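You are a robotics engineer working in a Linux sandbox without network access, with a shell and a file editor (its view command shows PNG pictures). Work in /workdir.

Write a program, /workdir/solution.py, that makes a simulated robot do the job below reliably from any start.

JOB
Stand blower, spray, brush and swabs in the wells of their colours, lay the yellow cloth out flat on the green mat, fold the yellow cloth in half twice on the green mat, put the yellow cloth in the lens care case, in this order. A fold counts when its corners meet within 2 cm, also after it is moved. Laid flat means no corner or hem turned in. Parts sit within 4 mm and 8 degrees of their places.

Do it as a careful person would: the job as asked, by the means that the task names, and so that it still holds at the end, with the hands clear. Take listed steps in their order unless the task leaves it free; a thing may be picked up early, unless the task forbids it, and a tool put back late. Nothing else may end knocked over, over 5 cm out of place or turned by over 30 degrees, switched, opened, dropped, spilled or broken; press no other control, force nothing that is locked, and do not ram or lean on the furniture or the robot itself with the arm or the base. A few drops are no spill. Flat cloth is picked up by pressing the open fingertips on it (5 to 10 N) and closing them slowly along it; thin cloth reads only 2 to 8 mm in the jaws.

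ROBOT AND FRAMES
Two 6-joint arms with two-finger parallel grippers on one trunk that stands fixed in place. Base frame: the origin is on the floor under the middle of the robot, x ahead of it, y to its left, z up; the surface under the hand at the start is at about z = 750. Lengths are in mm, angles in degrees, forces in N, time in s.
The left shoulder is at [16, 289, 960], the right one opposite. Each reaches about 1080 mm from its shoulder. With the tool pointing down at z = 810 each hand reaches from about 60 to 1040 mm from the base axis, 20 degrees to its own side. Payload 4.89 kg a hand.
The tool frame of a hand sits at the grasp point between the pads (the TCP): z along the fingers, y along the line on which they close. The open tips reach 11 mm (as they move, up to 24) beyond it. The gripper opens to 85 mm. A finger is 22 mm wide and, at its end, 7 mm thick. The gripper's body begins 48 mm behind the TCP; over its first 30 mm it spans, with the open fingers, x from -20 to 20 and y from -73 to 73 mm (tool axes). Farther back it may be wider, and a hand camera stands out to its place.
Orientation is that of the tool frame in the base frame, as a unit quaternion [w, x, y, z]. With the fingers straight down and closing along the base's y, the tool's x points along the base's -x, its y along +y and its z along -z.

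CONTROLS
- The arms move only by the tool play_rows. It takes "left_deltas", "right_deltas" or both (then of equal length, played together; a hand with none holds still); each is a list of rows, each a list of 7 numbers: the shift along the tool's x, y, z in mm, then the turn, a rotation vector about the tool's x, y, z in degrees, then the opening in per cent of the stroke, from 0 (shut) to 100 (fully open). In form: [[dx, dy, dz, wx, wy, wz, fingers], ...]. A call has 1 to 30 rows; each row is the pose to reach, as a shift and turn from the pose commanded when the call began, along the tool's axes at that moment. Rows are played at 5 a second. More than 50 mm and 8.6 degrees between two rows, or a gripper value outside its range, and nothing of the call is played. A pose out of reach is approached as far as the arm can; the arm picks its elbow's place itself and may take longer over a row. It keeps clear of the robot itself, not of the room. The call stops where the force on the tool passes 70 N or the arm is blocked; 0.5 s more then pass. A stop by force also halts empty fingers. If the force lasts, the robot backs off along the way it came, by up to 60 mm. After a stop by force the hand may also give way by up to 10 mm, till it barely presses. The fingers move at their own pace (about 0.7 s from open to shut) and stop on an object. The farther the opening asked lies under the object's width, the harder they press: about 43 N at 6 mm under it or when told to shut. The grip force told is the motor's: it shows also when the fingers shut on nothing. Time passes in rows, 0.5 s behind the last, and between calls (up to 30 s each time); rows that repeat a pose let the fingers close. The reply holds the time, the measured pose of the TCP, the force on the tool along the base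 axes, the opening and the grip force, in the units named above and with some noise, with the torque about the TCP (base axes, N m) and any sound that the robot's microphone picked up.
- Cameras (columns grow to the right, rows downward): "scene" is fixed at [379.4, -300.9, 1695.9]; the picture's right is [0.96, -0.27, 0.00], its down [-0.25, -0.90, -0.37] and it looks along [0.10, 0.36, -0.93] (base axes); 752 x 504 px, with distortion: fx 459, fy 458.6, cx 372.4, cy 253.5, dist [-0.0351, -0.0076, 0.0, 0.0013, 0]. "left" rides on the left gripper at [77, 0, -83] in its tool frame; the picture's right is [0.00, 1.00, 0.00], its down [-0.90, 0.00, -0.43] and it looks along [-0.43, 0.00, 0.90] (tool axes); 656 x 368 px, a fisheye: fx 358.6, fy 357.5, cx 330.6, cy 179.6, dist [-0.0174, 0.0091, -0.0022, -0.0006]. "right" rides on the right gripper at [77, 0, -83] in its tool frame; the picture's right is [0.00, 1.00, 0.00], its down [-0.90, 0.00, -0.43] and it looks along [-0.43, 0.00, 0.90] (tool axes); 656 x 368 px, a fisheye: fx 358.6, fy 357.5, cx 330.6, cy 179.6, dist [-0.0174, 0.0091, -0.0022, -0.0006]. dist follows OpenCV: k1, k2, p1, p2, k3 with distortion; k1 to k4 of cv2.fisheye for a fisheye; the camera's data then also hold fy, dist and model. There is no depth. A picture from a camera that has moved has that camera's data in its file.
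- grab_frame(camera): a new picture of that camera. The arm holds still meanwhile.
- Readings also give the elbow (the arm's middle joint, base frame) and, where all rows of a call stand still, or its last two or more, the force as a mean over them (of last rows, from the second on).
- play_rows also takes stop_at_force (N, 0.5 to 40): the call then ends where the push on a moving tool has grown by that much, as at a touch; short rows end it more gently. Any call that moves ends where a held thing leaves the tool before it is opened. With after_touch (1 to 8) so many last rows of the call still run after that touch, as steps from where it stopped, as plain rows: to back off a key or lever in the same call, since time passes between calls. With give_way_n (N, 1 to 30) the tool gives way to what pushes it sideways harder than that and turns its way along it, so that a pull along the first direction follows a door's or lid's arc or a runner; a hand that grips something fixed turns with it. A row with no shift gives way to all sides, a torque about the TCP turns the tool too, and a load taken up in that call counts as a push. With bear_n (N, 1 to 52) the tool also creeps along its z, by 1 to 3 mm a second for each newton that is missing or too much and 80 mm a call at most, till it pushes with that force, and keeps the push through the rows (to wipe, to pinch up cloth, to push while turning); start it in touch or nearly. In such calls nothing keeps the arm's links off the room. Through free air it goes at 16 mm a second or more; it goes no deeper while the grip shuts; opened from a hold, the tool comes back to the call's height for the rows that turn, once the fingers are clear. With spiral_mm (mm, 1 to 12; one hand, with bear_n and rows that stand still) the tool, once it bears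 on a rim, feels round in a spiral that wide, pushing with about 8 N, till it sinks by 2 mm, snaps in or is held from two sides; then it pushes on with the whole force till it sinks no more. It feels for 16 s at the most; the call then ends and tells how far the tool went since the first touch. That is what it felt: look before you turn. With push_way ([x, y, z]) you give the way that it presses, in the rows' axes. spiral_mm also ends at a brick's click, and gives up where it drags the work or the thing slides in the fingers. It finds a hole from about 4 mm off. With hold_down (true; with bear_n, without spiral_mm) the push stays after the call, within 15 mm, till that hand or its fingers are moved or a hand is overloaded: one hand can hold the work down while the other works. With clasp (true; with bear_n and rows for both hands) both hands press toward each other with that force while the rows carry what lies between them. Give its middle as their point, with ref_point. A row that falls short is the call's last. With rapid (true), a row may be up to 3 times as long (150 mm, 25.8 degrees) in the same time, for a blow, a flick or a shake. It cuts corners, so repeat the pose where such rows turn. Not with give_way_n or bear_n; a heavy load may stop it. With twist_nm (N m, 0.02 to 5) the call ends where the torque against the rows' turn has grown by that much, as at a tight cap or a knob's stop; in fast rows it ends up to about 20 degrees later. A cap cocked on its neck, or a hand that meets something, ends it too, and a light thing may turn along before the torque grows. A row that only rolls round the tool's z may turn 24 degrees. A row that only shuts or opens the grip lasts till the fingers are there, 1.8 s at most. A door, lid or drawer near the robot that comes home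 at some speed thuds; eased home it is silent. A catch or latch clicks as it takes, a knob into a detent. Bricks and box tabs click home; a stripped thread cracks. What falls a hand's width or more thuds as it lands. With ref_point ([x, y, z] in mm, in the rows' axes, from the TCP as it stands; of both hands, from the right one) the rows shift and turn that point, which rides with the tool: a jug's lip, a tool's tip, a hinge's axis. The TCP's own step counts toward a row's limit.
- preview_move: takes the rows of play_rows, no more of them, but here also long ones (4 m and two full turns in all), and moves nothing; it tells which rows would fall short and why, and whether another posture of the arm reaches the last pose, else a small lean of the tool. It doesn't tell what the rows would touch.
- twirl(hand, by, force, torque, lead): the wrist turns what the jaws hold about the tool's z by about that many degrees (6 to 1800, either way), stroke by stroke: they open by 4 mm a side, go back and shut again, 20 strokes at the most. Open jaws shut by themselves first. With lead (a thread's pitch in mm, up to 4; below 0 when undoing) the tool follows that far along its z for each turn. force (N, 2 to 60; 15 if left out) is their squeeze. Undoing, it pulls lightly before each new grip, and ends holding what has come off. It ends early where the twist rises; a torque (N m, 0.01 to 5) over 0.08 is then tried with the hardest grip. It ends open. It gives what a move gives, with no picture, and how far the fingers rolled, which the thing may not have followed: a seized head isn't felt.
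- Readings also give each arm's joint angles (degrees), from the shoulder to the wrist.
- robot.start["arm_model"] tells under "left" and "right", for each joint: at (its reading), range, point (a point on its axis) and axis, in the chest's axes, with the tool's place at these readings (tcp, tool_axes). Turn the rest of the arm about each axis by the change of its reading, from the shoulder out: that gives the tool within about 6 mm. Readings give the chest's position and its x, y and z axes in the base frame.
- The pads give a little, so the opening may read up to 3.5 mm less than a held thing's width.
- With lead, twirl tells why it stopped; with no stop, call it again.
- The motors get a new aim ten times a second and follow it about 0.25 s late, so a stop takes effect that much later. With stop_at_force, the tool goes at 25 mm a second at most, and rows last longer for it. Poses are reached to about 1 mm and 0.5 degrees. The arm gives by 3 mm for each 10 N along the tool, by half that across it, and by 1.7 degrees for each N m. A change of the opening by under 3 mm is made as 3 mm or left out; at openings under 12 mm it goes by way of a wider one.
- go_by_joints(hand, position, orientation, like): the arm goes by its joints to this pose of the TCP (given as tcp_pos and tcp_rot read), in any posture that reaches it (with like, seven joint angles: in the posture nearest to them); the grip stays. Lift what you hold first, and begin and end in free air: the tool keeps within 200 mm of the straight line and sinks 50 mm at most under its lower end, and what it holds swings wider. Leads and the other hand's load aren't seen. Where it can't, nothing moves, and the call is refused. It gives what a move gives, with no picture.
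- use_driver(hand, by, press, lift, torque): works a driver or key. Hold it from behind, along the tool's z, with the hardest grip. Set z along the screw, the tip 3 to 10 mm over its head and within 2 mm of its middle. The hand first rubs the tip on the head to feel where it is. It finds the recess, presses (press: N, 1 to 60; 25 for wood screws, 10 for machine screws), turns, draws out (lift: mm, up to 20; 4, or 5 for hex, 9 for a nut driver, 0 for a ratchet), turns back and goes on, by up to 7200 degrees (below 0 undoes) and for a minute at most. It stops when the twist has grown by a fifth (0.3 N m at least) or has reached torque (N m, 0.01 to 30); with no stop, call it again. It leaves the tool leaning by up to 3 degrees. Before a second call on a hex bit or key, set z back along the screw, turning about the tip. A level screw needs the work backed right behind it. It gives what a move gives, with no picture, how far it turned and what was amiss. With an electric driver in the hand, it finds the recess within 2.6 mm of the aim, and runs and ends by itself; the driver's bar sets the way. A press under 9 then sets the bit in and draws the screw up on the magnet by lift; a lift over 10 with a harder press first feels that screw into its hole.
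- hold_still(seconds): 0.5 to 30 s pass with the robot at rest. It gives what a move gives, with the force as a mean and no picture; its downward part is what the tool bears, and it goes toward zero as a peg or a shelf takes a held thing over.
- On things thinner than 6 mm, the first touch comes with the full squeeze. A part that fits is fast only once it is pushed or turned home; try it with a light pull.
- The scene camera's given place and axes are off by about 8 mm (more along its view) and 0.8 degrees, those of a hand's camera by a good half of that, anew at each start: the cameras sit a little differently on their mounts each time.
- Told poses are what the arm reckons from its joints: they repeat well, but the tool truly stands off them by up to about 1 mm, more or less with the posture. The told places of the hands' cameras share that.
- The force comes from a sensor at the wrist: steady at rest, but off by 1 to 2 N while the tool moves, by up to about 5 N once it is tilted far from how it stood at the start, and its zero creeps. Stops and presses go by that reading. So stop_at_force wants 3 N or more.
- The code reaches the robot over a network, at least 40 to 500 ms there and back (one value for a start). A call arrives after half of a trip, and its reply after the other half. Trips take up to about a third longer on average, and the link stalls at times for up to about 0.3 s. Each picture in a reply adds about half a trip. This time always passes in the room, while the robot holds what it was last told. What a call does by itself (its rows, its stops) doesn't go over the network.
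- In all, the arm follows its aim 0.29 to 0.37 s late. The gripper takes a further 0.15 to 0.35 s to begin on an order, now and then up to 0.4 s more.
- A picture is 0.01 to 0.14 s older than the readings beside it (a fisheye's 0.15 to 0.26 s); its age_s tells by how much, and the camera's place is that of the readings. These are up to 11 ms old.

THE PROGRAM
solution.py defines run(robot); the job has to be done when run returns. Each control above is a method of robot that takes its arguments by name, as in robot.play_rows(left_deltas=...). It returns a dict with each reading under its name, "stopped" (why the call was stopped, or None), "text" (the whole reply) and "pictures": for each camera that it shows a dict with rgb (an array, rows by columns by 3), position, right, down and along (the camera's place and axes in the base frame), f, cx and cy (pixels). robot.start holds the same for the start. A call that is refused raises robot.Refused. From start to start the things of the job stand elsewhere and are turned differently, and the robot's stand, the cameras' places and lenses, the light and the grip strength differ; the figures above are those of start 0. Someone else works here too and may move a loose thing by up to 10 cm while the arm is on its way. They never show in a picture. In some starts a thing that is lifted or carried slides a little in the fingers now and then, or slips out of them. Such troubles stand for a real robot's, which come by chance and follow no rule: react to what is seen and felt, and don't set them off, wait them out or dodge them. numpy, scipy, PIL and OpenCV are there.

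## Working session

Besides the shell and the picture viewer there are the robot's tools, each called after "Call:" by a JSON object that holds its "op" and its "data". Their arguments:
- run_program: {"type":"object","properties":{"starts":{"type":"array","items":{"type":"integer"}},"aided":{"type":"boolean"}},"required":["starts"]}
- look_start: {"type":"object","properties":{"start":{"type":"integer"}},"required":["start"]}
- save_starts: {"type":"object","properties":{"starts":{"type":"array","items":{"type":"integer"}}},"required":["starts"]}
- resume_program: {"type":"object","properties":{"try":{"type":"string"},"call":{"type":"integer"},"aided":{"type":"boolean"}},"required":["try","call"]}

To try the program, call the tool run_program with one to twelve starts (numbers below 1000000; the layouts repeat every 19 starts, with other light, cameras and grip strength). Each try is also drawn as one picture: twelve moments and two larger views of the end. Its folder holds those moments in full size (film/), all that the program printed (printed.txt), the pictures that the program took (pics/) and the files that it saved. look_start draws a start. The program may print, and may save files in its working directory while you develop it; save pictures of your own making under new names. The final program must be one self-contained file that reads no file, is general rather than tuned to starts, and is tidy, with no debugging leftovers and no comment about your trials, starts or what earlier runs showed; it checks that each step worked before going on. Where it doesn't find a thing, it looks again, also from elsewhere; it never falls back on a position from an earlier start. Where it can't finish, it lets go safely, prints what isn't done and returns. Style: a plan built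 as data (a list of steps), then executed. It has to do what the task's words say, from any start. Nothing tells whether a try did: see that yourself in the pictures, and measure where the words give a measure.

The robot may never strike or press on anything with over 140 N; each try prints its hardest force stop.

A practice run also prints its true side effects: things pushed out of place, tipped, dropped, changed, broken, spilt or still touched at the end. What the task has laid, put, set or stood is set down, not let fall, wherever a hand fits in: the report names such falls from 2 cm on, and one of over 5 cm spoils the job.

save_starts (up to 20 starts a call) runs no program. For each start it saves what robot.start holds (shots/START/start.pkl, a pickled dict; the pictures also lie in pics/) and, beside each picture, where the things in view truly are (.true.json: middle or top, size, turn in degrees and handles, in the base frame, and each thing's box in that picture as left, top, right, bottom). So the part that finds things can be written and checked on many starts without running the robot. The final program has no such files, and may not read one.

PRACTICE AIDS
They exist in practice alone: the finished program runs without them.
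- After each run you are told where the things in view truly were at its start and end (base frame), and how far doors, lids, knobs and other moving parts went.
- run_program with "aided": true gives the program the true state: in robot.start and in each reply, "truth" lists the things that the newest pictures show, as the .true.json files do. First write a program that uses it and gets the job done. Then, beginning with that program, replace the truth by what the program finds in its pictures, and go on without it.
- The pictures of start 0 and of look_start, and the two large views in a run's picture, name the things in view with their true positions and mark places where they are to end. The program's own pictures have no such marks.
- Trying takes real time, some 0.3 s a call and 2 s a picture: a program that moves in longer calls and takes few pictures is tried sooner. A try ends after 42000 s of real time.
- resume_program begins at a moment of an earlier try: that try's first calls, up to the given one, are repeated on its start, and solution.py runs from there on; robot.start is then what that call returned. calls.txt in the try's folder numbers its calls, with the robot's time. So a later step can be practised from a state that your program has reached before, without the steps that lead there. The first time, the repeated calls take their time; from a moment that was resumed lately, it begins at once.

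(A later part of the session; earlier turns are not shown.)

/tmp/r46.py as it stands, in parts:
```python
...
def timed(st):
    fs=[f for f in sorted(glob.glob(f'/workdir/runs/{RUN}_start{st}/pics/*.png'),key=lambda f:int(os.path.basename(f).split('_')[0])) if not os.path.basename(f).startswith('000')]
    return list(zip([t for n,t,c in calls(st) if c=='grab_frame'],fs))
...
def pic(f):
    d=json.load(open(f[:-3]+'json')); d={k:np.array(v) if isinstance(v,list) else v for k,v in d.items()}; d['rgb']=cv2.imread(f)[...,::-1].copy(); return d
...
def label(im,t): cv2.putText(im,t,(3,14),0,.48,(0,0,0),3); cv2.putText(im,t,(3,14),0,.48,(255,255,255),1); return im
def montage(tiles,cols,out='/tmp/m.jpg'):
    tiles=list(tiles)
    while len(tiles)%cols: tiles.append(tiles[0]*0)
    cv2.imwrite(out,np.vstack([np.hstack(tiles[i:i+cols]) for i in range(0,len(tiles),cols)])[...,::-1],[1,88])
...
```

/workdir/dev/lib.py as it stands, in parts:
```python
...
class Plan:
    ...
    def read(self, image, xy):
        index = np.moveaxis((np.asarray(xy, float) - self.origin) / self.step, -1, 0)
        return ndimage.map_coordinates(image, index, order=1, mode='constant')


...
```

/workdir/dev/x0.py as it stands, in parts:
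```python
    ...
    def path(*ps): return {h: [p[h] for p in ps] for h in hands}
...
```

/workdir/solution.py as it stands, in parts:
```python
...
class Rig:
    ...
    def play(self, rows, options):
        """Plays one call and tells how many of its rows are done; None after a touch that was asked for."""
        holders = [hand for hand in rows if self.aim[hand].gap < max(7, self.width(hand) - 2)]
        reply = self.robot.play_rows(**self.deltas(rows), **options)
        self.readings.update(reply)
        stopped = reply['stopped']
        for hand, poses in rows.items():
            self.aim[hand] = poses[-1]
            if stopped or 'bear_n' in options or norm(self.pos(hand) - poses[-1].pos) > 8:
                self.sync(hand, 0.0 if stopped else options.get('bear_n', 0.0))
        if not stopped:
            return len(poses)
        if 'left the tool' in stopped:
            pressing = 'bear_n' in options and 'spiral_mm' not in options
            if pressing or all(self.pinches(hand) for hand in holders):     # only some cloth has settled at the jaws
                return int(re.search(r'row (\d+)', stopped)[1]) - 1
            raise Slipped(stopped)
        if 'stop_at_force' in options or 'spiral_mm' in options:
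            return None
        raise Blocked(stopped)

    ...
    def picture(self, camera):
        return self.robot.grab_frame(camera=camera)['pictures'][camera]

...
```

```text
truly, parts that move: console power button slides from 0 (shut) to 2 (open) mm: -0 at the start, -0 to -0 on the way, -0 at the end; focus ring turns from 0 (shut) to 120 (open) degrees: 20 at the start, 20 to 20 on the way, 20 at the end
16 s, done: look over the table
68 s, done: stand the blower in its well
106 s, done: stand the spray in its well
139 s, done: stand the brush in its well
219 s, done: stand the swabs in its well
257 s, done: make room on the mat
260 s, done: check the items before the cloth
392 s, done: lay the cloth out flat
437 s, done: fold the cloth in half
510 s, done: fold the cloth in half again
578 s, done: put the cloth in the case
608 s, done: put the case back in its place
612 s, done: check the items
616 s, done: check the cloth
The job is done.

start 274: the program ran to its end; ended at 1069 s after 466 calls; force stops 0; side effects: none; picture: runs/047_start274/film.png
truly, at the start (base frame, mm): lens care case middle [535.0, 241.0, 766.0], turned 98.0 degrees; orange air blower middle [434.0, -193.0, 799.0], turned -11.0 degrees; blue spray bottle middle [387.0, -275.0, 791.0], turned -33.0 degrees; green lens brush middle [414.0, -354.0, 794.0], turned 131.0 degrees; purple swab tube middle [521.0, -438.0, 787.0], turned 177.0 degrees; yellow cloth middle [576.0, -239.0, 766.0], its own corners [[583.0, -146.0, 751.0], [531.0, -217.0, 751.0], [508.0, -351.0, 751.0], [670.0, -214.0, 754.0]], 37% lying open; green mat top [494.0, 60.0, 752.0], turned -90.0 degrees; lens care case top [572.0, 246.0, 757.0], turned 98.0 degrees; lens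 cap middle [733.0, -383.0, 822.0], turned -78.0 degrees; focus ring middle [742.0, -381.0, 822.0], turned to 20.0 degrees (shut 0.0, open 120.0); tilt foot middle [776.0, -306.0, 857.0], turned -78.0 degrees; rubber foot middle [830.0, -395.0, 868.0], turned -78.0 degrees; rubber foot middle [781.0, -172.0, 868.0], turned -78.0 degrees; console power button middle [774.0, 107.0, 788.0], slid to -0.0 (shut 0.0, open 2.0); projector middle [867.0, -270.0, 810.0], turned -78.0 degrees; red video plug middle [518.0, -653.0, 756.0], turned 0.0 degrees
truly, at the end (base frame, mm): lens care case middle [536.0, 236.0, 766.0], turned 98.0 degrees; orange air blower middle [449.0, 155.0, 807.0], turned -5.0 degrees; blue spray bottle middle [441.0, 205.0, 799.0], turned -35.0 degrees; green lens brush middle [435.0, 249.0, 801.0], turned 126.0 degrees; purple swab tube middle [429.0, 293.0, 793.0], turned 174.0 degrees; yellow cloth middle [570.0, 246.0, 762.0], its own corners [[640.0, 190.0, 769.0], [631.0, 206.0, 769.0], [633.0, 212.0, 758.0], [632.0, 191.0, 758.0]], 28% lying open; green mat top [494.0, 60.0, 752.0], turned -90.0 degrees; lens care case top [573.0, 241.0, 757.0], turned 98.0 degrees; white power plug middle [391.0, -653.0, 755.0], turned 0.0 degrees; white power plug middle [433.0, -653.0, 755.0], turned 0.0 degrees; red video plug middle [476.0, -653.0, 756.0], turned 0.0 degrees; red video plug middle [518.0, -653.0, 756.0], turned 0.0 degrees; white power lead middle [412.0, -781.0, 753.0]; folded orange t-shirt middle [208.0, 790.0, 771.0], turned 1.0 degrees; folded orange t-shirt middle [205.0, 781.0, 750.0], turned -1.0 degrees; red video lead middle [497.0, -781.0, 753.0]
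truly, parts that move: focus ring turns from 0 (shut) to 120 (open) degrees: 20 at the start, 20 to 20 on the way, 20 at the end; console power button slides from 0 (shut) to 2 (open) mm: -0 at the start, -0 to -0 on the way, -0 at the end
14 s, done: look over the table
66 s, done: stand the blower in its well
104 s, done: stand the spray in its well
134 s, done: stand the brush in its well
166 s, done: stand the swabs in its well
219 s, done: make room on the mat
223 s, done: check the items before the cloth
434 s, done: lay the cloth out flat
474 s, done: fold the cloth in half
541 s, done: fold the cloth in half again
574 s, setback: put the cloth in the case: the folded cloth has lost its shape
581 s, done: make room on the mat
585 s, done: check the items before the cloth
840 s, done: lay the cloth out flat
880 s, done: fold the cloth in half
945 s, done: fold the cloth in half again
1031 s, setback: put the cloth in the case: the folded cloth measures 130 by 144 mm
Cannot put the cloth in the case: it takes too long
Not done: put the cloth in the case; put the case back in its place; check the items; check the cloth

start 275: the program crashed; ended at 33 s after 12 calls; force stops 0; side effects: none; picture: runs/047_start275/film.png
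truly, at the start (base frame, mm): lens care case middle [654.0, 270.0, 766.0], turned -32.0 degrees; orange air blower middle [741.0, -389.0, 799.0], turned -37.0 degrees; blue spray bottle middle [555.0, -219.0, 791.0], turned 171.0 degrees; green lens brush middle [639.0, -288.0, 794.0], turned -128.0 degrees; purple swab tube middle [632.0, -375.0, 787.0], turned -41.0 degrees; yellow cloth middle [724.0, -220.0, 764.0], its own corners [[700.0, -135.0, 751.0], [674.0, -226.0, 751.0], [705.0, -349.0, 751.0], [828.0, -178.0, 752.0]], 43% lying open; green mat top [644.0, 60.0, 752.0], turned -90.0 degrees; lens care case top [634.0, 239.0, 757.0], turned -32.0 degrees; lens cap middle [883.0, -383.0, 822.0], turned -78.0 degrees; focus ring middle [892.0, -381.0, 822.0], turned to 20.0 degrees (shut 0.0, open 120.0); tilt foot middle [926.0, -306.0, 857.0], turned -78.0 degrees; white power plug middle [583.0, -653.0, 755.0], turned 0.0 degrees; red video plug middle [626.0, -653.0, 756.0], turned 0.0 degrees; white power plug middle [541.0, -653.0, 755.0], turned 0.0 degrees; red video plug middle [668.0, -653.0, 756.0], turned 0.0 degrees; console power button middle [924.0, 107.0, 788.0], slid to -0.0 (shut 0.0, open 2.0)
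truly, at the end (base frame, mm): lens care case middle [654.0, 270.0, 766.0], turned -32.0 degrees; orange air blower middle [741.0, -389.0, 799.0], turned -37.0 degrees; blue spray bottle middle [555.0, -219.0, 791.0], turned 171.0 degrees; green lens brush middle [639.0, -288.0, 794.0], turned -128.0 degrees; purple swab tube middle [632.0, -375.0, 787.0], turned -41.0 degrees; yellow cloth middle [724.0, -220.0, 764.0], its own corners [[700.0, -135.0, 751.0], [674.0, -226.0, 751.0], [705.0, -349.0, 751.0], [828.0, -178.0, 752.0]], 43% lying open; green mat top [644.0, 60.0, 752.0], turned -90.0 degrees; lens care case top [634.0, 239.0, 757.0], turned -32.0 degrees; rubber foot middle [931.0, -172.0, 868.0], turned -78.0 degrees; lens cap middle [883.0, -383.0, 822.0], turned -78.0 degrees; tilt foot middle [926.0, -306.0, 857.0], turned -78.0 degrees; focus ring middle [892.0, -381.0, 822.0], turned to 20.0 degrees (shut 0.0, open 120.0); folded orange t-shirt middle [355.0, 781.0, 750.0], turned -1.0 degrees; brown spares box right lid wing middle [75.0, 706.0, 741.0], turned to 0.0 degrees (shut 90.0, open 0.0); brown spares box lid flap middle [171.0, 805.0, 741.0], turned to 0.0 degrees (shut 90.0, open 0.0); rubber foot middle [980.0, -395.0, 868.0], turned -78.0 degrees
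truly, parts that move: focus ring turns from 0 (shut) to 120 (open) degrees: 20 at the start, 20 to 20 on the way, 20 at the end; console power button slides from 0 (shut) to 2 (open) mm: -0 at the start, -0 to -0 on the way, -0 at the end; brown spares box right lid wing turns from 90 (shut) to 0 (open) degrees: 0 at the start, 0 to 0 on the way, 0 at the end; brown spares box lid flap turns from 90 (shut) to 0 (open) degrees: 0 at the start, 0 to 0 on the way, 0 at the end
13 s, done: look over the table
Traceback (most recent call last):
  File "solution.py", line 2350, in run
    undone = execute(bench, PLAN)
  File "solution.py", line 2336, in execute
    step.action(bench)
    ~~~~~~~~~~~^^^^^^^
  File "solution.py", line 1328, in stand_item
    if (pick_item(bench, hand, item, poses[0].yaw if poses else rig.aim[hand].yaw)
        ~~~~~~~~~^^^^^^^^^^^^^^^^^^^^^^^^^^^^^^^^^^^^^^^^^^^^^^^^^^^^^^^^^^^^^^^^^
  File "solution.py", line 1220, in pick_item
    tug_cloth_off(bench, hand, item)
    ~~~~~~~~~~~~~^^^^^^^^^^^^^^^^^^^
  File "solution.py", line 1199, in tug_cloth_off
    view = bench.look(hand, camera_over(place, 1030, rig.yaws(hand, place, heading(bench.heap.mean(axis=0) - place), 360)[0], 12))
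                                                     ~~~~~~~~~~~~~~~~~~~~~~~~~~~~~~~~~~~~~~~~~~~~~~~~~~~~~~~~~~~~~~~~~~~~^^^
IndexError: list index out of range

start 276: the program ran to its end; ended at 460 s after 213 calls; force stops 0; side effects: none; picture: runs/047_start276/film.png
truly, at the start (base frame, mm): lens care case middle [677.0, 358.0, 764.0], turned -167.0 degrees; orange air blower middle [550.0, -219.0, 799.0], turned -122.0 degrees; blue spray bottle middle [656.0, -496.0, 791.0], turned -118.0 degrees; green lens brush middle [639.0, -185.0, 794.0], turned -177.0 degrees; purple swab tube middle [548.0, -328.0, 787.0], turned 178.0 degrees; yellow cloth middle [724.0, -309.0, 765.0], its own corners [[720.0, -208.0, 751.0], [664.0, -280.0, 751.0], [680.0, -420.0, 780.0], [819.0, -265.0, 754.0]], 38% lying open; green mat top [644.0, 10.0, 752.0], turned -90.0 degrees; lens care case top [668.0, 395.0, 755.0], turned -167.0 degrees; rubber foot middle [931.0, -222.0, 868.0], turned -78.0 degrees; tilt foot middle [926.0, -356.0, 857.0], turned -78.0 degrees; lens cap middle [883.0, -433.0, 822.0], turned -78.0 degrees; focus ring middle [892.0, -431.0, 822.0], turned to 20.0 degrees (shut 0.0, open 120.0)
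truly, at the end (base frame, mm): lens care case middle [677.0, 358.0, 764.0], turned -167.0 degrees; orange air blower middle [766.0, 278.0, 804.0], turned -126.0 degrees; blue spray bottle middle [716.0, 266.0, 796.0], turned -113.0 degrees; green lens brush middle [672.0, 256.0, 799.0], turned -176.0 degrees; purple swab tube middle [629.0, 246.0, 792.0], turned -178.0 degrees; yellow cloth middle [668.0, 393.0, 759.0], its own corners [[624.0, 323.0, 763.0], [625.0, 328.0, 756.0], [621.0, 326.0, 757.0], [621.0, 322.0, 758.0]], 27% lying open; green mat top [644.0, 10.0, 752.0], turned -90.0 degrees; lens care case top [668.0, 395.0, 755.0], turned -167.0 degrees; folded orange t-shirt middle [358.0, 740.0, 771.0], turned 1.0 degrees; folded orange t-shirt middle [355.0, 731.0, 750.0], turned -1.0 degrees; white power plug middle [541.0, -703.0, 755.0], turned 0.0 degrees; white power plug middle [583.0, -703.0, 755.0], turned 0.0 degrees; brown spares box lid flap middle [171.0, 755.0, 741.0], turned to 0.0 degrees (shut 90.0, open 0.0); red video plug middle [626.0, -703.0, 756.0], turned 0.0 degrees
truly, parts that move: focus ring turns from 0 (shut) to 120 (open) degrees: 20 at the start, 20 to 20 on the way, 20 at the end; brown spares box lid flap turns from 90 (shut) to 0 (open) degrees: 0 at the start, 0 to 0 on the way, 0 at the end; brown spares box right lid wing turns from 90 (shut) to 0 (open) degrees: 0 at the start, 0 to 0 on the way, 0 at the end; console power button slides from 0 (shut) to 2 (open) mm: -0 at the start, -0 to -0 on the way, -0 at the end
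13 s, done: look over the table
65 s, done: stand the blower in its well
124 s, done: stand the spray in its well
152 s, done: stand the brush in its well
207 s, done: stand the swabs in its well
209 s, done: make room on the mat
212 s, done: check the items before the cloth
287 s, done: lay the cloth out flat
326 s, done: fold the cloth in half
391 s, done: fold the cloth in half again
449 s, done: put the cloth in the case
449 s, done: put the case back in its place
454 s, done: check the items
456 s, done: check the cloth
The job is done.

start 277: the program ran to its end; ended at 1090 s after 442 calls; force stops 0; side effects: none; picture: runs/047_start277/film.png
truly, at the start (base frame, mm): lens care case middle [635.0, 244.0, 766.0], turned -118.0 degrees; orange air blower middle [485.0, -208.0, 799.0], turned -145.0 degrees; blue spray bottle middle [476.0, -394.0, 791.0], turned -52.0 degrees; green lens brush middle [478.0, -319.0, 794.0], turned -140.0 degrees; purple swab tube middle [405.0, -113.0, 787.0], turned 56.0 degrees; yellow cloth middle [648.0, -225.0, 767.0], its own corners [[638.0, -135.0, 751.0], [592.0, -211.0, 751.0], [638.0, -351.0, 788.0], [716.0, -186.0, 753.0]], 37% lying open; green mat top [544.0, 60.0, 752.0], turned -90.0 degrees; lens care case top [602.0, 262.0, 757.0], turned -118.0 degrees; lens cap middle [783.0, -383.0, 822.0], turned -78.0 degrees; tilt foot middle [826.0, -306.0, 857.0], turned -77.0 degrees; focus ring middle [792.0, -381.0, 822.0], turned to 20.0 degrees (shut 0.0, open 120.0); rubber foot middle [831.0, -172.0, 868.0], turned -78.0 degrees; console power button middle [824.0, 107.0, 788.0], slid to -0.0 (shut 0.0, open 2.0); rubber foot middle [880.0, -395.0, 868.0], turned -78.0 degrees
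truly, at the end (base frame, mm): lens care case middle [636.0, 247.0, 766.0], turned -118.0 degrees; orange air blower middle [754.0, 261.0, 806.0], turned -147.0 degrees; blue spray bottle middle [731.0, 216.0, 799.0], turned -48.0 degrees; green lens brush middle [710.0, 177.0, 801.0], turned -145.0 degrees; purple swab tube middle [689.0, 138.0, 795.0], turned 54.0 degrees; yellow cloth middle [539.0, 52.0, 757.0], its own corners [[580.0, -76.0, 756.0], [541.0, -80.0, 753.0], [424.0, 137.0, 755.0], [437.0, 125.0, 753.0]], 53% lying open; green mat top [544.0, 60.0, 752.0], turned -90.0 degrees; lens care case top [603.0, 264.0, 757.0], turned -118.0 degrees; white power plug middle [441.0, -653.0, 755.0], turned 0.0 degrees; white power plug middle [483.0, -653.0, 755.0], turned 0.0 degrees; red video plug middle [526.0, -653.0, 756.0], turned 0.0 degrees; red video plug middle [568.0, -653.0, 756.0], turned 0.0 degrees; folded orange t-shirt middle [258.0, 790.0, 771.0], turned 1.0 degrees; folded orange t-shirt middle [255.0, 781.0, 750.0], turned -1.0 degrees; white power lead middle [462.0, -781.0, 753.0]; red video lead middle [547.0, -781.0, 753.0]
truly, parts that move: focus ring turns from 0 (shut) to 120 (open) degrees: 20 at the start, 20 to 20 on the way, 20 at the end; console power button slides from 0 (shut) to 2 (open) mm: -0 at the start, -0 to -0 on the way, -0 at the end
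15 s, done: look over the table
72 s, done: stand the blower in its well
134 s, done: stand the spray in its well
168 s, done: stand the brush in its well
198 s, done: stand the swabs in its well
244 s, done: make room on the mat
250 s, done: check the items before the cloth
488 s, done: lay the cloth out flat
531 s, done: fold the cloth in half
589 s, setback: fold the cloth in half again: the folded cloth measures 134 by 147 mm
597 s, done: make room on the mat
601 s, done: check the items before the cloth
996 s, done: lay the cloth out flat
1040 s, setback: fold the cloth in half: the folded cloth measures 140 by 263 mm
Cannot fold the cloth in half: it takes too long
Not done: fold the cloth in half; fold the cloth in half again; put the cloth in the case; put the case back in its place; check the items; check the cloth

start 278: the program ran to its end; ended at 655 s after 284 calls; force stops 0; side effects: none; picture: runs/047_start278/film.png
truly, at the start (base frame, mm): lens care case middle [568.0, 440.0, 764.0], turned 29.0 degrees; orange air blower middle [442.0, -82.0, 799.0], turned 28.0 degrees; blue spray bottle middle [467.0, -241.0, 791.0], turned 10.0 degrees; green lens brush middle [458.0, -306.0, 794.0], turned 118.0 degrees; purple swab tube middle [526.0, -274.0, 787.0], turned 155.0 degrees; yellow cloth middle [633.0, -184.0, 764.0], its own corners [[625.0, -79.0, 751.0], [574.0, -158.0, 751.0], [568.0, -264.0, 781.0], [713.0, -185.0, 751.0]], 34% lying open; green mat top [544.0, 110.0, 752.0], turned -90.0 degrees; lens care case top [587.0, 407.0, 755.0], turned 29.0 degrees; rubber foot middle [831.0, -122.0, 868.0], turned -78.0 degrees; tilt foot middle [826.0, -256.0, 857.0], turned -78.0 degrees; lens cap middle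 [783.0, -333.0, 822.0], turned -78.0 degrees; focus ring middle [792.0, -331.0, 822.0], turned to 20.0 degrees (shut 0.0, open 120.0); console power button middle [824.0, 157.0, 788.0], slid to -0.0 (shut 0.0, open 2.0); rubber foot middle [880.0, -345.0, 868.0], turned -78.0 degrees; dust filter middle [915.0, -75.0, 817.0], turned -78.0 degrees; projector middle [917.0, -220.0, 810.0], turned -78.0 degrees
truly, at the end (base frame, mm): lens care case middle [562.0, 449.0, 764.0], turned 29.0 degrees; orange air blower middle [455.0, 501.0, 804.0], turned 30.0 degrees; blue spray bottle middle [498.0, 526.0, 796.0], turned 98.0 degrees; green lens brush middle [538.0, 547.0, 799.0], turned 122.0 degrees; purple swab tube middle [576.0, 568.0, 792.0], turned 154.0 degrees; yellow cloth middle [580.0, 416.0, 762.0], its own corners [[561.0, 335.0, 768.0], [555.0, 346.0, 756.0], [556.0, 339.0, 757.0], [556.0, 337.0, 770.0]], 26% lying open; green mat top [544.0, 110.0, 752.0], turned -90.0 degrees; lens care case top [580.0, 416.0, 755.0], turned 29.0 degrees; white power plug middle [441.0, -603.0, 755.0], turned 0.0 degrees; white power plug middle [483.0, -603.0, 755.0], turned 0.0 degrees; red video plug middle [526.0, -603.0, 756.0], turned 0.0 degrees; red video plug middle [568.0, -603.0, 756.0], turned 0.0 degrees; white power lead middle [462.0, -731.0, 753.0]; red video lead middle [547.0, -731.0, 753.0]; folded orange t-shirt middle [258.0, 840.0, 771.0], turned 1.0 degrees; folded orange t-shirt middle [255.0, 831.0, 750.0], turned -1.0 degrees
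truly, parts that move: focus ring turns from 0 (shut) to 120 (open) degrees: 20 at the start, 20 to 20 on the way, 20 at the end; console power button slides from 0 (shut) to 2 (open) mm: -0 at the start, -0 to -0 on the way, -0 at the end
13 s, done: look over the table
79 s, done: stand the blower in its well
108 s, done: stand the spray in its well
158 s, done: stand the brush in its well
205 s, done: stand the swabs in its well
208 s, done: make room on the mat
211 s, done: check the items before the cloth
491 s, done: lay the cloth out flat
529 s, done: fold the cloth in half
590 s, done: fold the cloth in half again
645 s, done: put the cloth in the case
645 s, done: put the case back in its place
649 s, done: check the items
652 s, done: check the cloth
The job is done.
```

```bash
cd /workdir; grep -n "yaws(" solution.py; sed -n 1140,1232p solution.py; sed -n 1312,1348p solution.py; awk '$2<262' runs/047_start267/calls.txt | tr '\n' ';' | sed 's/play_rows/p/g; s/grab_frame/G/g'; head -c 600 runs/047_start267/printed.txt
```

```text
846:    def yaws(self, hand, xy, yaw, period=180.0):
1199:    view = bench.look(hand, camera_over(place, 1030, rig.yaws(hand, place, heading(bench.heap.mean(axis=0) - place), 360)[0], 12))
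1207:        for yaw in rig.yaws(hand, xy, heading(place - xy), 45):
1247:    for yaw in (*bench.rig.yaws(hand, well, bench.case.angle + 180, 360), *bench.rig.yaws(hand, well, bench.case.angle, 360)):
1306:                           rig.yaws(hand, well, bench.case.angle)[0], 50)
1345:    view = bench.look('left', bench.within_reach('left', camera_over(row, 1080, bench.rig.yaws('left', row, bench.case.angle)[0], 80)))
1406:    for yaw in bench.rig.yaws(hand, xy, way, 360):
1429:    top = standing(Pose(None, rig.yaws(hand, body, way)[0], 14.0), body[:2] + unit(way) * 2, body[2] + item.width / 2)
1444:        for yaw in rig.yaws(hand, sight.foot, way) if plan else []:
1480:            grip = grip_on(bench, item, sight, grasp_yaw(bench, hand, item, xy, rig.yaws(hand, xy, bench.case.angle)[0]), tilt)
1553:            for yaw in rig.yaws(hand, xy, case.angle + along):
    """Goes on to a grip and shuts the fingers on an item; False if they meet something or miss it."""
    rig = bench.rig
    if not rig.go(hand, grip, step=5, stop_at_force=5):
        rig.go(hand, grip._replace(gap=item.width + 6), grip._replace(gap=item.width - 7), hold=1)
        if holds(rig, hand, item):
            bench.loose.pop(item.name, None)
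            bench.busy = hand
            return True
    rig.go(hand, rig.changed(hand, gap=grip.gap), backed(grip, 70))
    return False


def let_go(bench, hand, item):
    """Opens the fingers round an item and draws them clear of it."""
    rig, bench.busy = bench.rig, None
    loose = rig.changed(hand, gap=min(item.width + 24, 60))
    rig.go(hand, loose, hold=2)
    rig.go(hand, backed(loose, item_height(item) - item.grip_height + 35), step=15)


def put_down(bench, hand, item):
    """Lowers the held item till it touches, and lets go."""
    bench.rig.go(hand, bench.rig.changed(hand, -45), step=4, stop_at_force=4)
    let_go(bench, hand, item)


def set_down(bench, hand, item):
    """Stands the held item on a free place of the mat; it may hang lower in the fingers than it was taken."""
    rig, place = bench.rig, free_spot(bench, item)
    above = rig.changed(hand, pos=at(place, MAT_Z + item.grip_height + 10))
    rig.go(hand, *[pose._replace(pos=pose.pos + 25 * UP) for pose in carry_path(bench, item, rig.aim[hand], above)], step=30)
    put_down(bench, hand, item)
    bench.loose[item.name] = place


def room_at(bench, item, xy):
    """How far a place is from the other things."""
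    return min(*[norm(xy - place) - radius for place, radius, _ in obstacles(bench, item)],
               box_distance(xy, bench.case.middle, CASE_SIZE, bench.case.angle) + 20,
               norm(bench.heap - xy).min(initial=200.0) + 20)


def mat_places(bench):
    return [bench.on_mat(x - 10, y - 20) for x, y in grid((80, 20), (100, 20))]


def free_spot(bench, item):
    """A place on the mat, clear of other things, that both hands reach."""
    places = [xy for xy in mat_places(bench) if all(bench.rig.reaches(h, Pose(at(xy, CLEAR_Z), 0.0, OPEN), 25) for h in HANDS)]
    return max(places, key=lambda xy: min(room_at(bench, item, xy), 95) - 0.05 * norm(xy - bench.on_mat(-40, -60)))


def nearest_hand(bench, xy):
    return min(HANDS, key=lambda hand: norm(xy - bench.rig.shoulder[hand][:2]))


def tug_cloth_off(bench, hand, item):
    """Draws the cloth a little away from an item that it touches."""
    rig, place = bench.rig, bench.loose[item.name]
    view = bench.look(hand, camera_over(place, 1030, rig.yaws(hand, place, heading(bench.heap.mean(axis=0) - place), 360)[0], 12))
    plan = Plan(view, place, 150, TABLE_Z + 25, 2.0)
    yellow = ndimage.binary_opening(is_colour(plan.rgb, 'yellow'), np.ones((3, 3)))
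    if norm(plan.xy[yellow] - place).min(initial=99.0) > item.width / 2 + 8:
        return
    inner = plan.xy[ndimage.binary_erosion(yellow, iterations=7)]
    for xy in sorted(inner, key=lambda xy: abs(norm(xy - place) - 55))[:400:10]:
        end = xy + unit(heading(bench.heap.mean(axis=0) - place)) * 45
        for yaw in rig.yaws(hand, xy, heading(place - xy), 45):
            if all(hand_clearance(bench, p, yaw) > 12 and rig.reaches(hand, Pose(at(p, CLEAR_Z), yaw, 0.0)) for p in (xy, end)):
                if pinch(rig, {hand: Pose(at(xy, CLEAR_Z), yaw, 40.0)}):
                    rig.go(hand, rig.changed(hand, pos=at(end, rig.aim[hand].pos[2] + 10)), step=8)
                    release(rig, [hand], 44)
                return


def pick_item(bench, hand, item, liked_yaw):
    """Takes an upright item from the table; False if it is not standing where it was last seen, or is missed."""
    rig = bench.rig
    gap = item.width + 24
    if norm(bench.heap - bench.loose[item.name]).min(initial=99.0) < item.width / 2 + 25:
        tug_cloth_off(bench, hand, item)
    place, height = bench.loose[item.name], CLEAR_Z
    for _ in range(5):
        yaw = grasp_yaw(bench, hand, item, place, liked_yaw) if height == CLEAR_Z else rig.aim[hand].yaw
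        pose = Pose(at(place, height), yaw, gap)
        if not rig.reaches(hand, pose):
            return False
        rig.go(hand, *(rig.over(hand, pose, CLEAR_Z) if height == CLEAR_Z else [pose]), hold=2)
        view = rig.view(hand)
        seen = find_item([view], item, place, 130, exclude=lambda xy: in_case(bench, xy))
        if seen is None or norm(seen - place) < 15 and not stands_at(view, item, at(seen, TABLE_Z), bench.case, 8):
            break
        shift, place = norm(seen - place), seen


def stand_item(bench, item):
    rig = bench.rig
    for attempt in range(ITEM_TRIES):
        bench.mind_time()
        try:
            if item.name not in bench.loose and not set_upright(bench, item):
                continue
            above = Pose(at(bench.loose[item.name], CLEAR_Z), 0.0, OPEN)
            takers = [hand for hand in HANDS[::-1] if rig.reaches(hand, above, 20)]
            if not takers:
                raise Trouble(f'the {item.name} is out of reach')
            hand = next((h for h in takers if well_poses(bench, h, item)), takers[0])
            bench.park(other(hand))
            poses = well_poses(bench, hand, item)
            if (pick_item(bench, hand, item, poses[0].yaw if poses else rig.aim[hand].yaw)
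                    and put_in_well(bench, hand, item, 0.06 * min(attempt, 4))):
                before, stands = bench.case, stands_in_well(bench, hand, item)
                bench.case_drift += at(bench.case.middle - before.middle, wrap(bench.case.angle - before.angle))
                if stands:
                    bench.stood.append(item)
                    return
        except (Slipped, Blocked) as mishap:
            bench.loose.pop(item.name, None)
            clear_hands(bench)
    raise Trouble(f'the {item.name} does not stand in its well')


def check_items(bench):
    """Stands again what no longer stands properly in its well."""
    bench.park('right')
    row = on_case(bench.case, (0, -60))
    view = bench.look('left', bench.within_reach('left', camera_over(row, 1080, bench.rig.yaws('left', row, bench.case.angle)[0], 80)))
    case = locate_case(bench, 'left', view)
    for item in list(bench.stood):
        if not stands_at(view, item, at(on_case(case, item.well), CASE_FLOOR_Z), case, 6.5):
1 3.2 s p;2 3.4 s G;3 6.9 s p;4 7.1 s G;5 7.4 s G;6 10.8 s p;7 11.0 s G;8 11.3 s G;9 14.7 s p;10 14.9 s G;11 15.3 s G;12 36.4 s p;13 41.3 s p;14 41.5 s G;15 43.4 s p;16 43.6 s G;17 45.1 s p;18 48.7 s p;19 50.8 s p;20 55.0 s p;21 55.3 s G;22 58.3 s p;23 60.6 s p;24 62.4 s p;25 64.5 s p;26 66.3 s p;27 66.6 s G;28 68.8 s p;29 69.0 s G;30 73.4 s p;31 73.6 s G;32 76.8 s p;33 77.0 s G;34 80.2 s p;35 80.4 s G;36 85.2 s p;37 88.2 s p;38 88.4 s G;39 91.0 s p;40 91.2 s G;41 95.9 s p;42 97.1 s p;43 98.6 s p;44 100.4 s p;45 102.1 s p;46 103.5 s p;47 105.4 s p;48 109.0 s p;49 109.2 s G;50 111.6 s p;51 111.8 s G;52 114.4 s p;53 114.6 s G;54 118.8 s p;55 122.0 s p;56 122.2 s G;57 124.8 s p;58 125.0 s G;59 129.5 s p;60 130.7 s p;61 132.2 s p;62 134.0 s p;63 135.7 s p;64 137.1 s p;65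 139.0 s p;66 142.4 s p;67 142.6 s G;68 146.4 s p;69 146.6 s G;70 150.6 s p;71 150.8 s G;72 156.2 s p;73 159.7 s p;74 159.9 s G;75 162.4 s p;76 162.7 s G;77 166.4 s p;78 166.6 s G;79 169.2 s p;80 169.4 s G;81 174.5 s p;82 178.7 s p;83 181.4 s p;84 183.4 s p;85 186.7 s p;86 188.4 s p;87 190.3 s p;88 192.3 s p;89 196.6 s p;90 200.3 s p;91 200.5 s G;92 203.1 s p;93 203.3 s G;94 207.6 s p;95 212.7 s p;96 215.3 s p;97 217.4 s p;98 221.0 s p;99 222.8 s p;100 224.7 s p;101 226.7 s p;102 230.8 s p;103 235.4 s p;104 235.6 s G;105 237.5 s p;106 237.7 s G;107 239.2 s p;108 242.9 s p;109 244.9 s p;110 247.9 s p;111 248.2 s G;112 250.7 s p;113 253.7 s p;114 255.8 s p;115 257.8 s p;116 260.1 s p;117 260.3 s G;15 s, done: look over the table
260 s, done: stand the blower in its well
290 s, done: stand the spray in its well
321 s, done: stand the brush in its well
353 s, done: stand the swabs in its well
392 s, done: make room on the mat
396 s, done: check the items before the cloth
593 s, done: lay the cloth out flat
636 s, done: fold the cloth in half
692 s, setback: fold the cloth in half again: the folded cloth measures 130 by 138 mm
699 s, done: make room on the mat
703 s, done: check the items before the cloth
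925 s, done: lay the cloth out flat
966 s, done: fold the cloth in half
1036 s, done:
```

```bash
cd /workdir; cat > /tmp/e1.py <<'E'
import os; os.environ['RUN']='047'
exec(open('/tmp/r46.py').read())
fs=[(t,f) for t,f in timed(267) if 14<t<262]
tiles=[]
for t,f in fs:
    p=pic(f); print(f'{t:.0f}',os.path.basename(f),p['position'].round(),np.round(p['along'],2))
    tiles.append(label(cv2.resize(p['rgb'],(262,147)),f'{t:.0f} '+os.path.basename(f)[:5]))
montage(tiles,6)
E
python3 /tmp/e1.py
```

```text
15 011_left.png [ 494.  377. 1050.] [ 0.08 -0.43 -0.9 ]
15 012_right.png [ 499. -319. 1051.] [ 0.07  0.42 -0.9 ]
42 016_right.png [ 391. -183.  989.] [ 0.32 -0.29 -0.9 ]
44 019_right.png [ 390. -183.  956.] [ 0.32 -0.29 -0.9 ]
55 026_right.png [520. 204. 937.] [-0.16 -0.4  -0.9 ]
67 034_right.png [524.  18. 990.] [-0.17 -0.39 -0.9 ]
69 036_right.png [542.  44. 988.] [-0.16 -0.4  -0.9 ]
74 039_scene.png [ 316.  -74. 1755.] [ 0.17  0.01 -0.99]
77 041_left.png [ 425.  287. 1150.] [ 0.43  0.   -0.9 ]
80 044_right.png [ 425. -271. 1151.] [ 0.43 -0.   -0.9 ]
88 048_right.png [ 645. -362. 1001.] [ 0.43 -0.   -0.9 ]
91 050_right.png [ 645. -214. 1002.] [ 0.43  0.   -0.9 ]
109 062_scene.png [ 316.  -74. 1755.] [ 0.17  0.01 -0.99]
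112 064_left.png [ 315.  408. 1150.] [ 0.43  0.   -0.9 ]
115 066_right.png [ 316. -390. 1151.] [ 0.43 -0.   -0.9 ]
122 070_right.png [ 639. -401. 1001.] [ 0.43 -0.   -0.9 ]
125 072_right.png [ 638. -252. 1001.] [ 0.43  0.   -0.9 ]
143 083_scene.png [ 316.  -74. 1755.] [ 0.17  0.01 -0.99]
147 085_left.png [ 535.  178. 1150.] [ 0.43 -0.   -0.9 ]
151 088_right.png [ 536. -161. 1151.] [ 0.43 -0.   -0.9 ]
160 092_right.png [ 689. -477. 1001.] [ 0.43 -0.   -0.9 ]
163 094_right.png [ 689. -326. 1000.] [ 0.43 -0.   -0.9 ]
167 096_right.png [ 432. -114. 1001.] [ 0.43 -0.   -0.9 ]
169 099_right.png [ 432.   37. 1000.] [ 0.43 -0.   -0.9 ]
200 113_right.png [ 440. -127. 1001.] [ 0.43  0.   -0.9 ]
203 115_right.png [ 440.   23. 1001.] [ 0.43 -0.   -0.9 ]
236 128_right.png [540.  27. 987.] [-0.16 -0.4  -0.9 ]
238 131_right.png [540.  25. 957.] [-0.17 -0.4  -0.9 ]
248 136_right.png [521. 204. 937.] [-0.16 -0.4  -0.9 ]
260 143_right.png [ 578.  152. 1011.] [-0.16 -0.4  -0.9 ]
```

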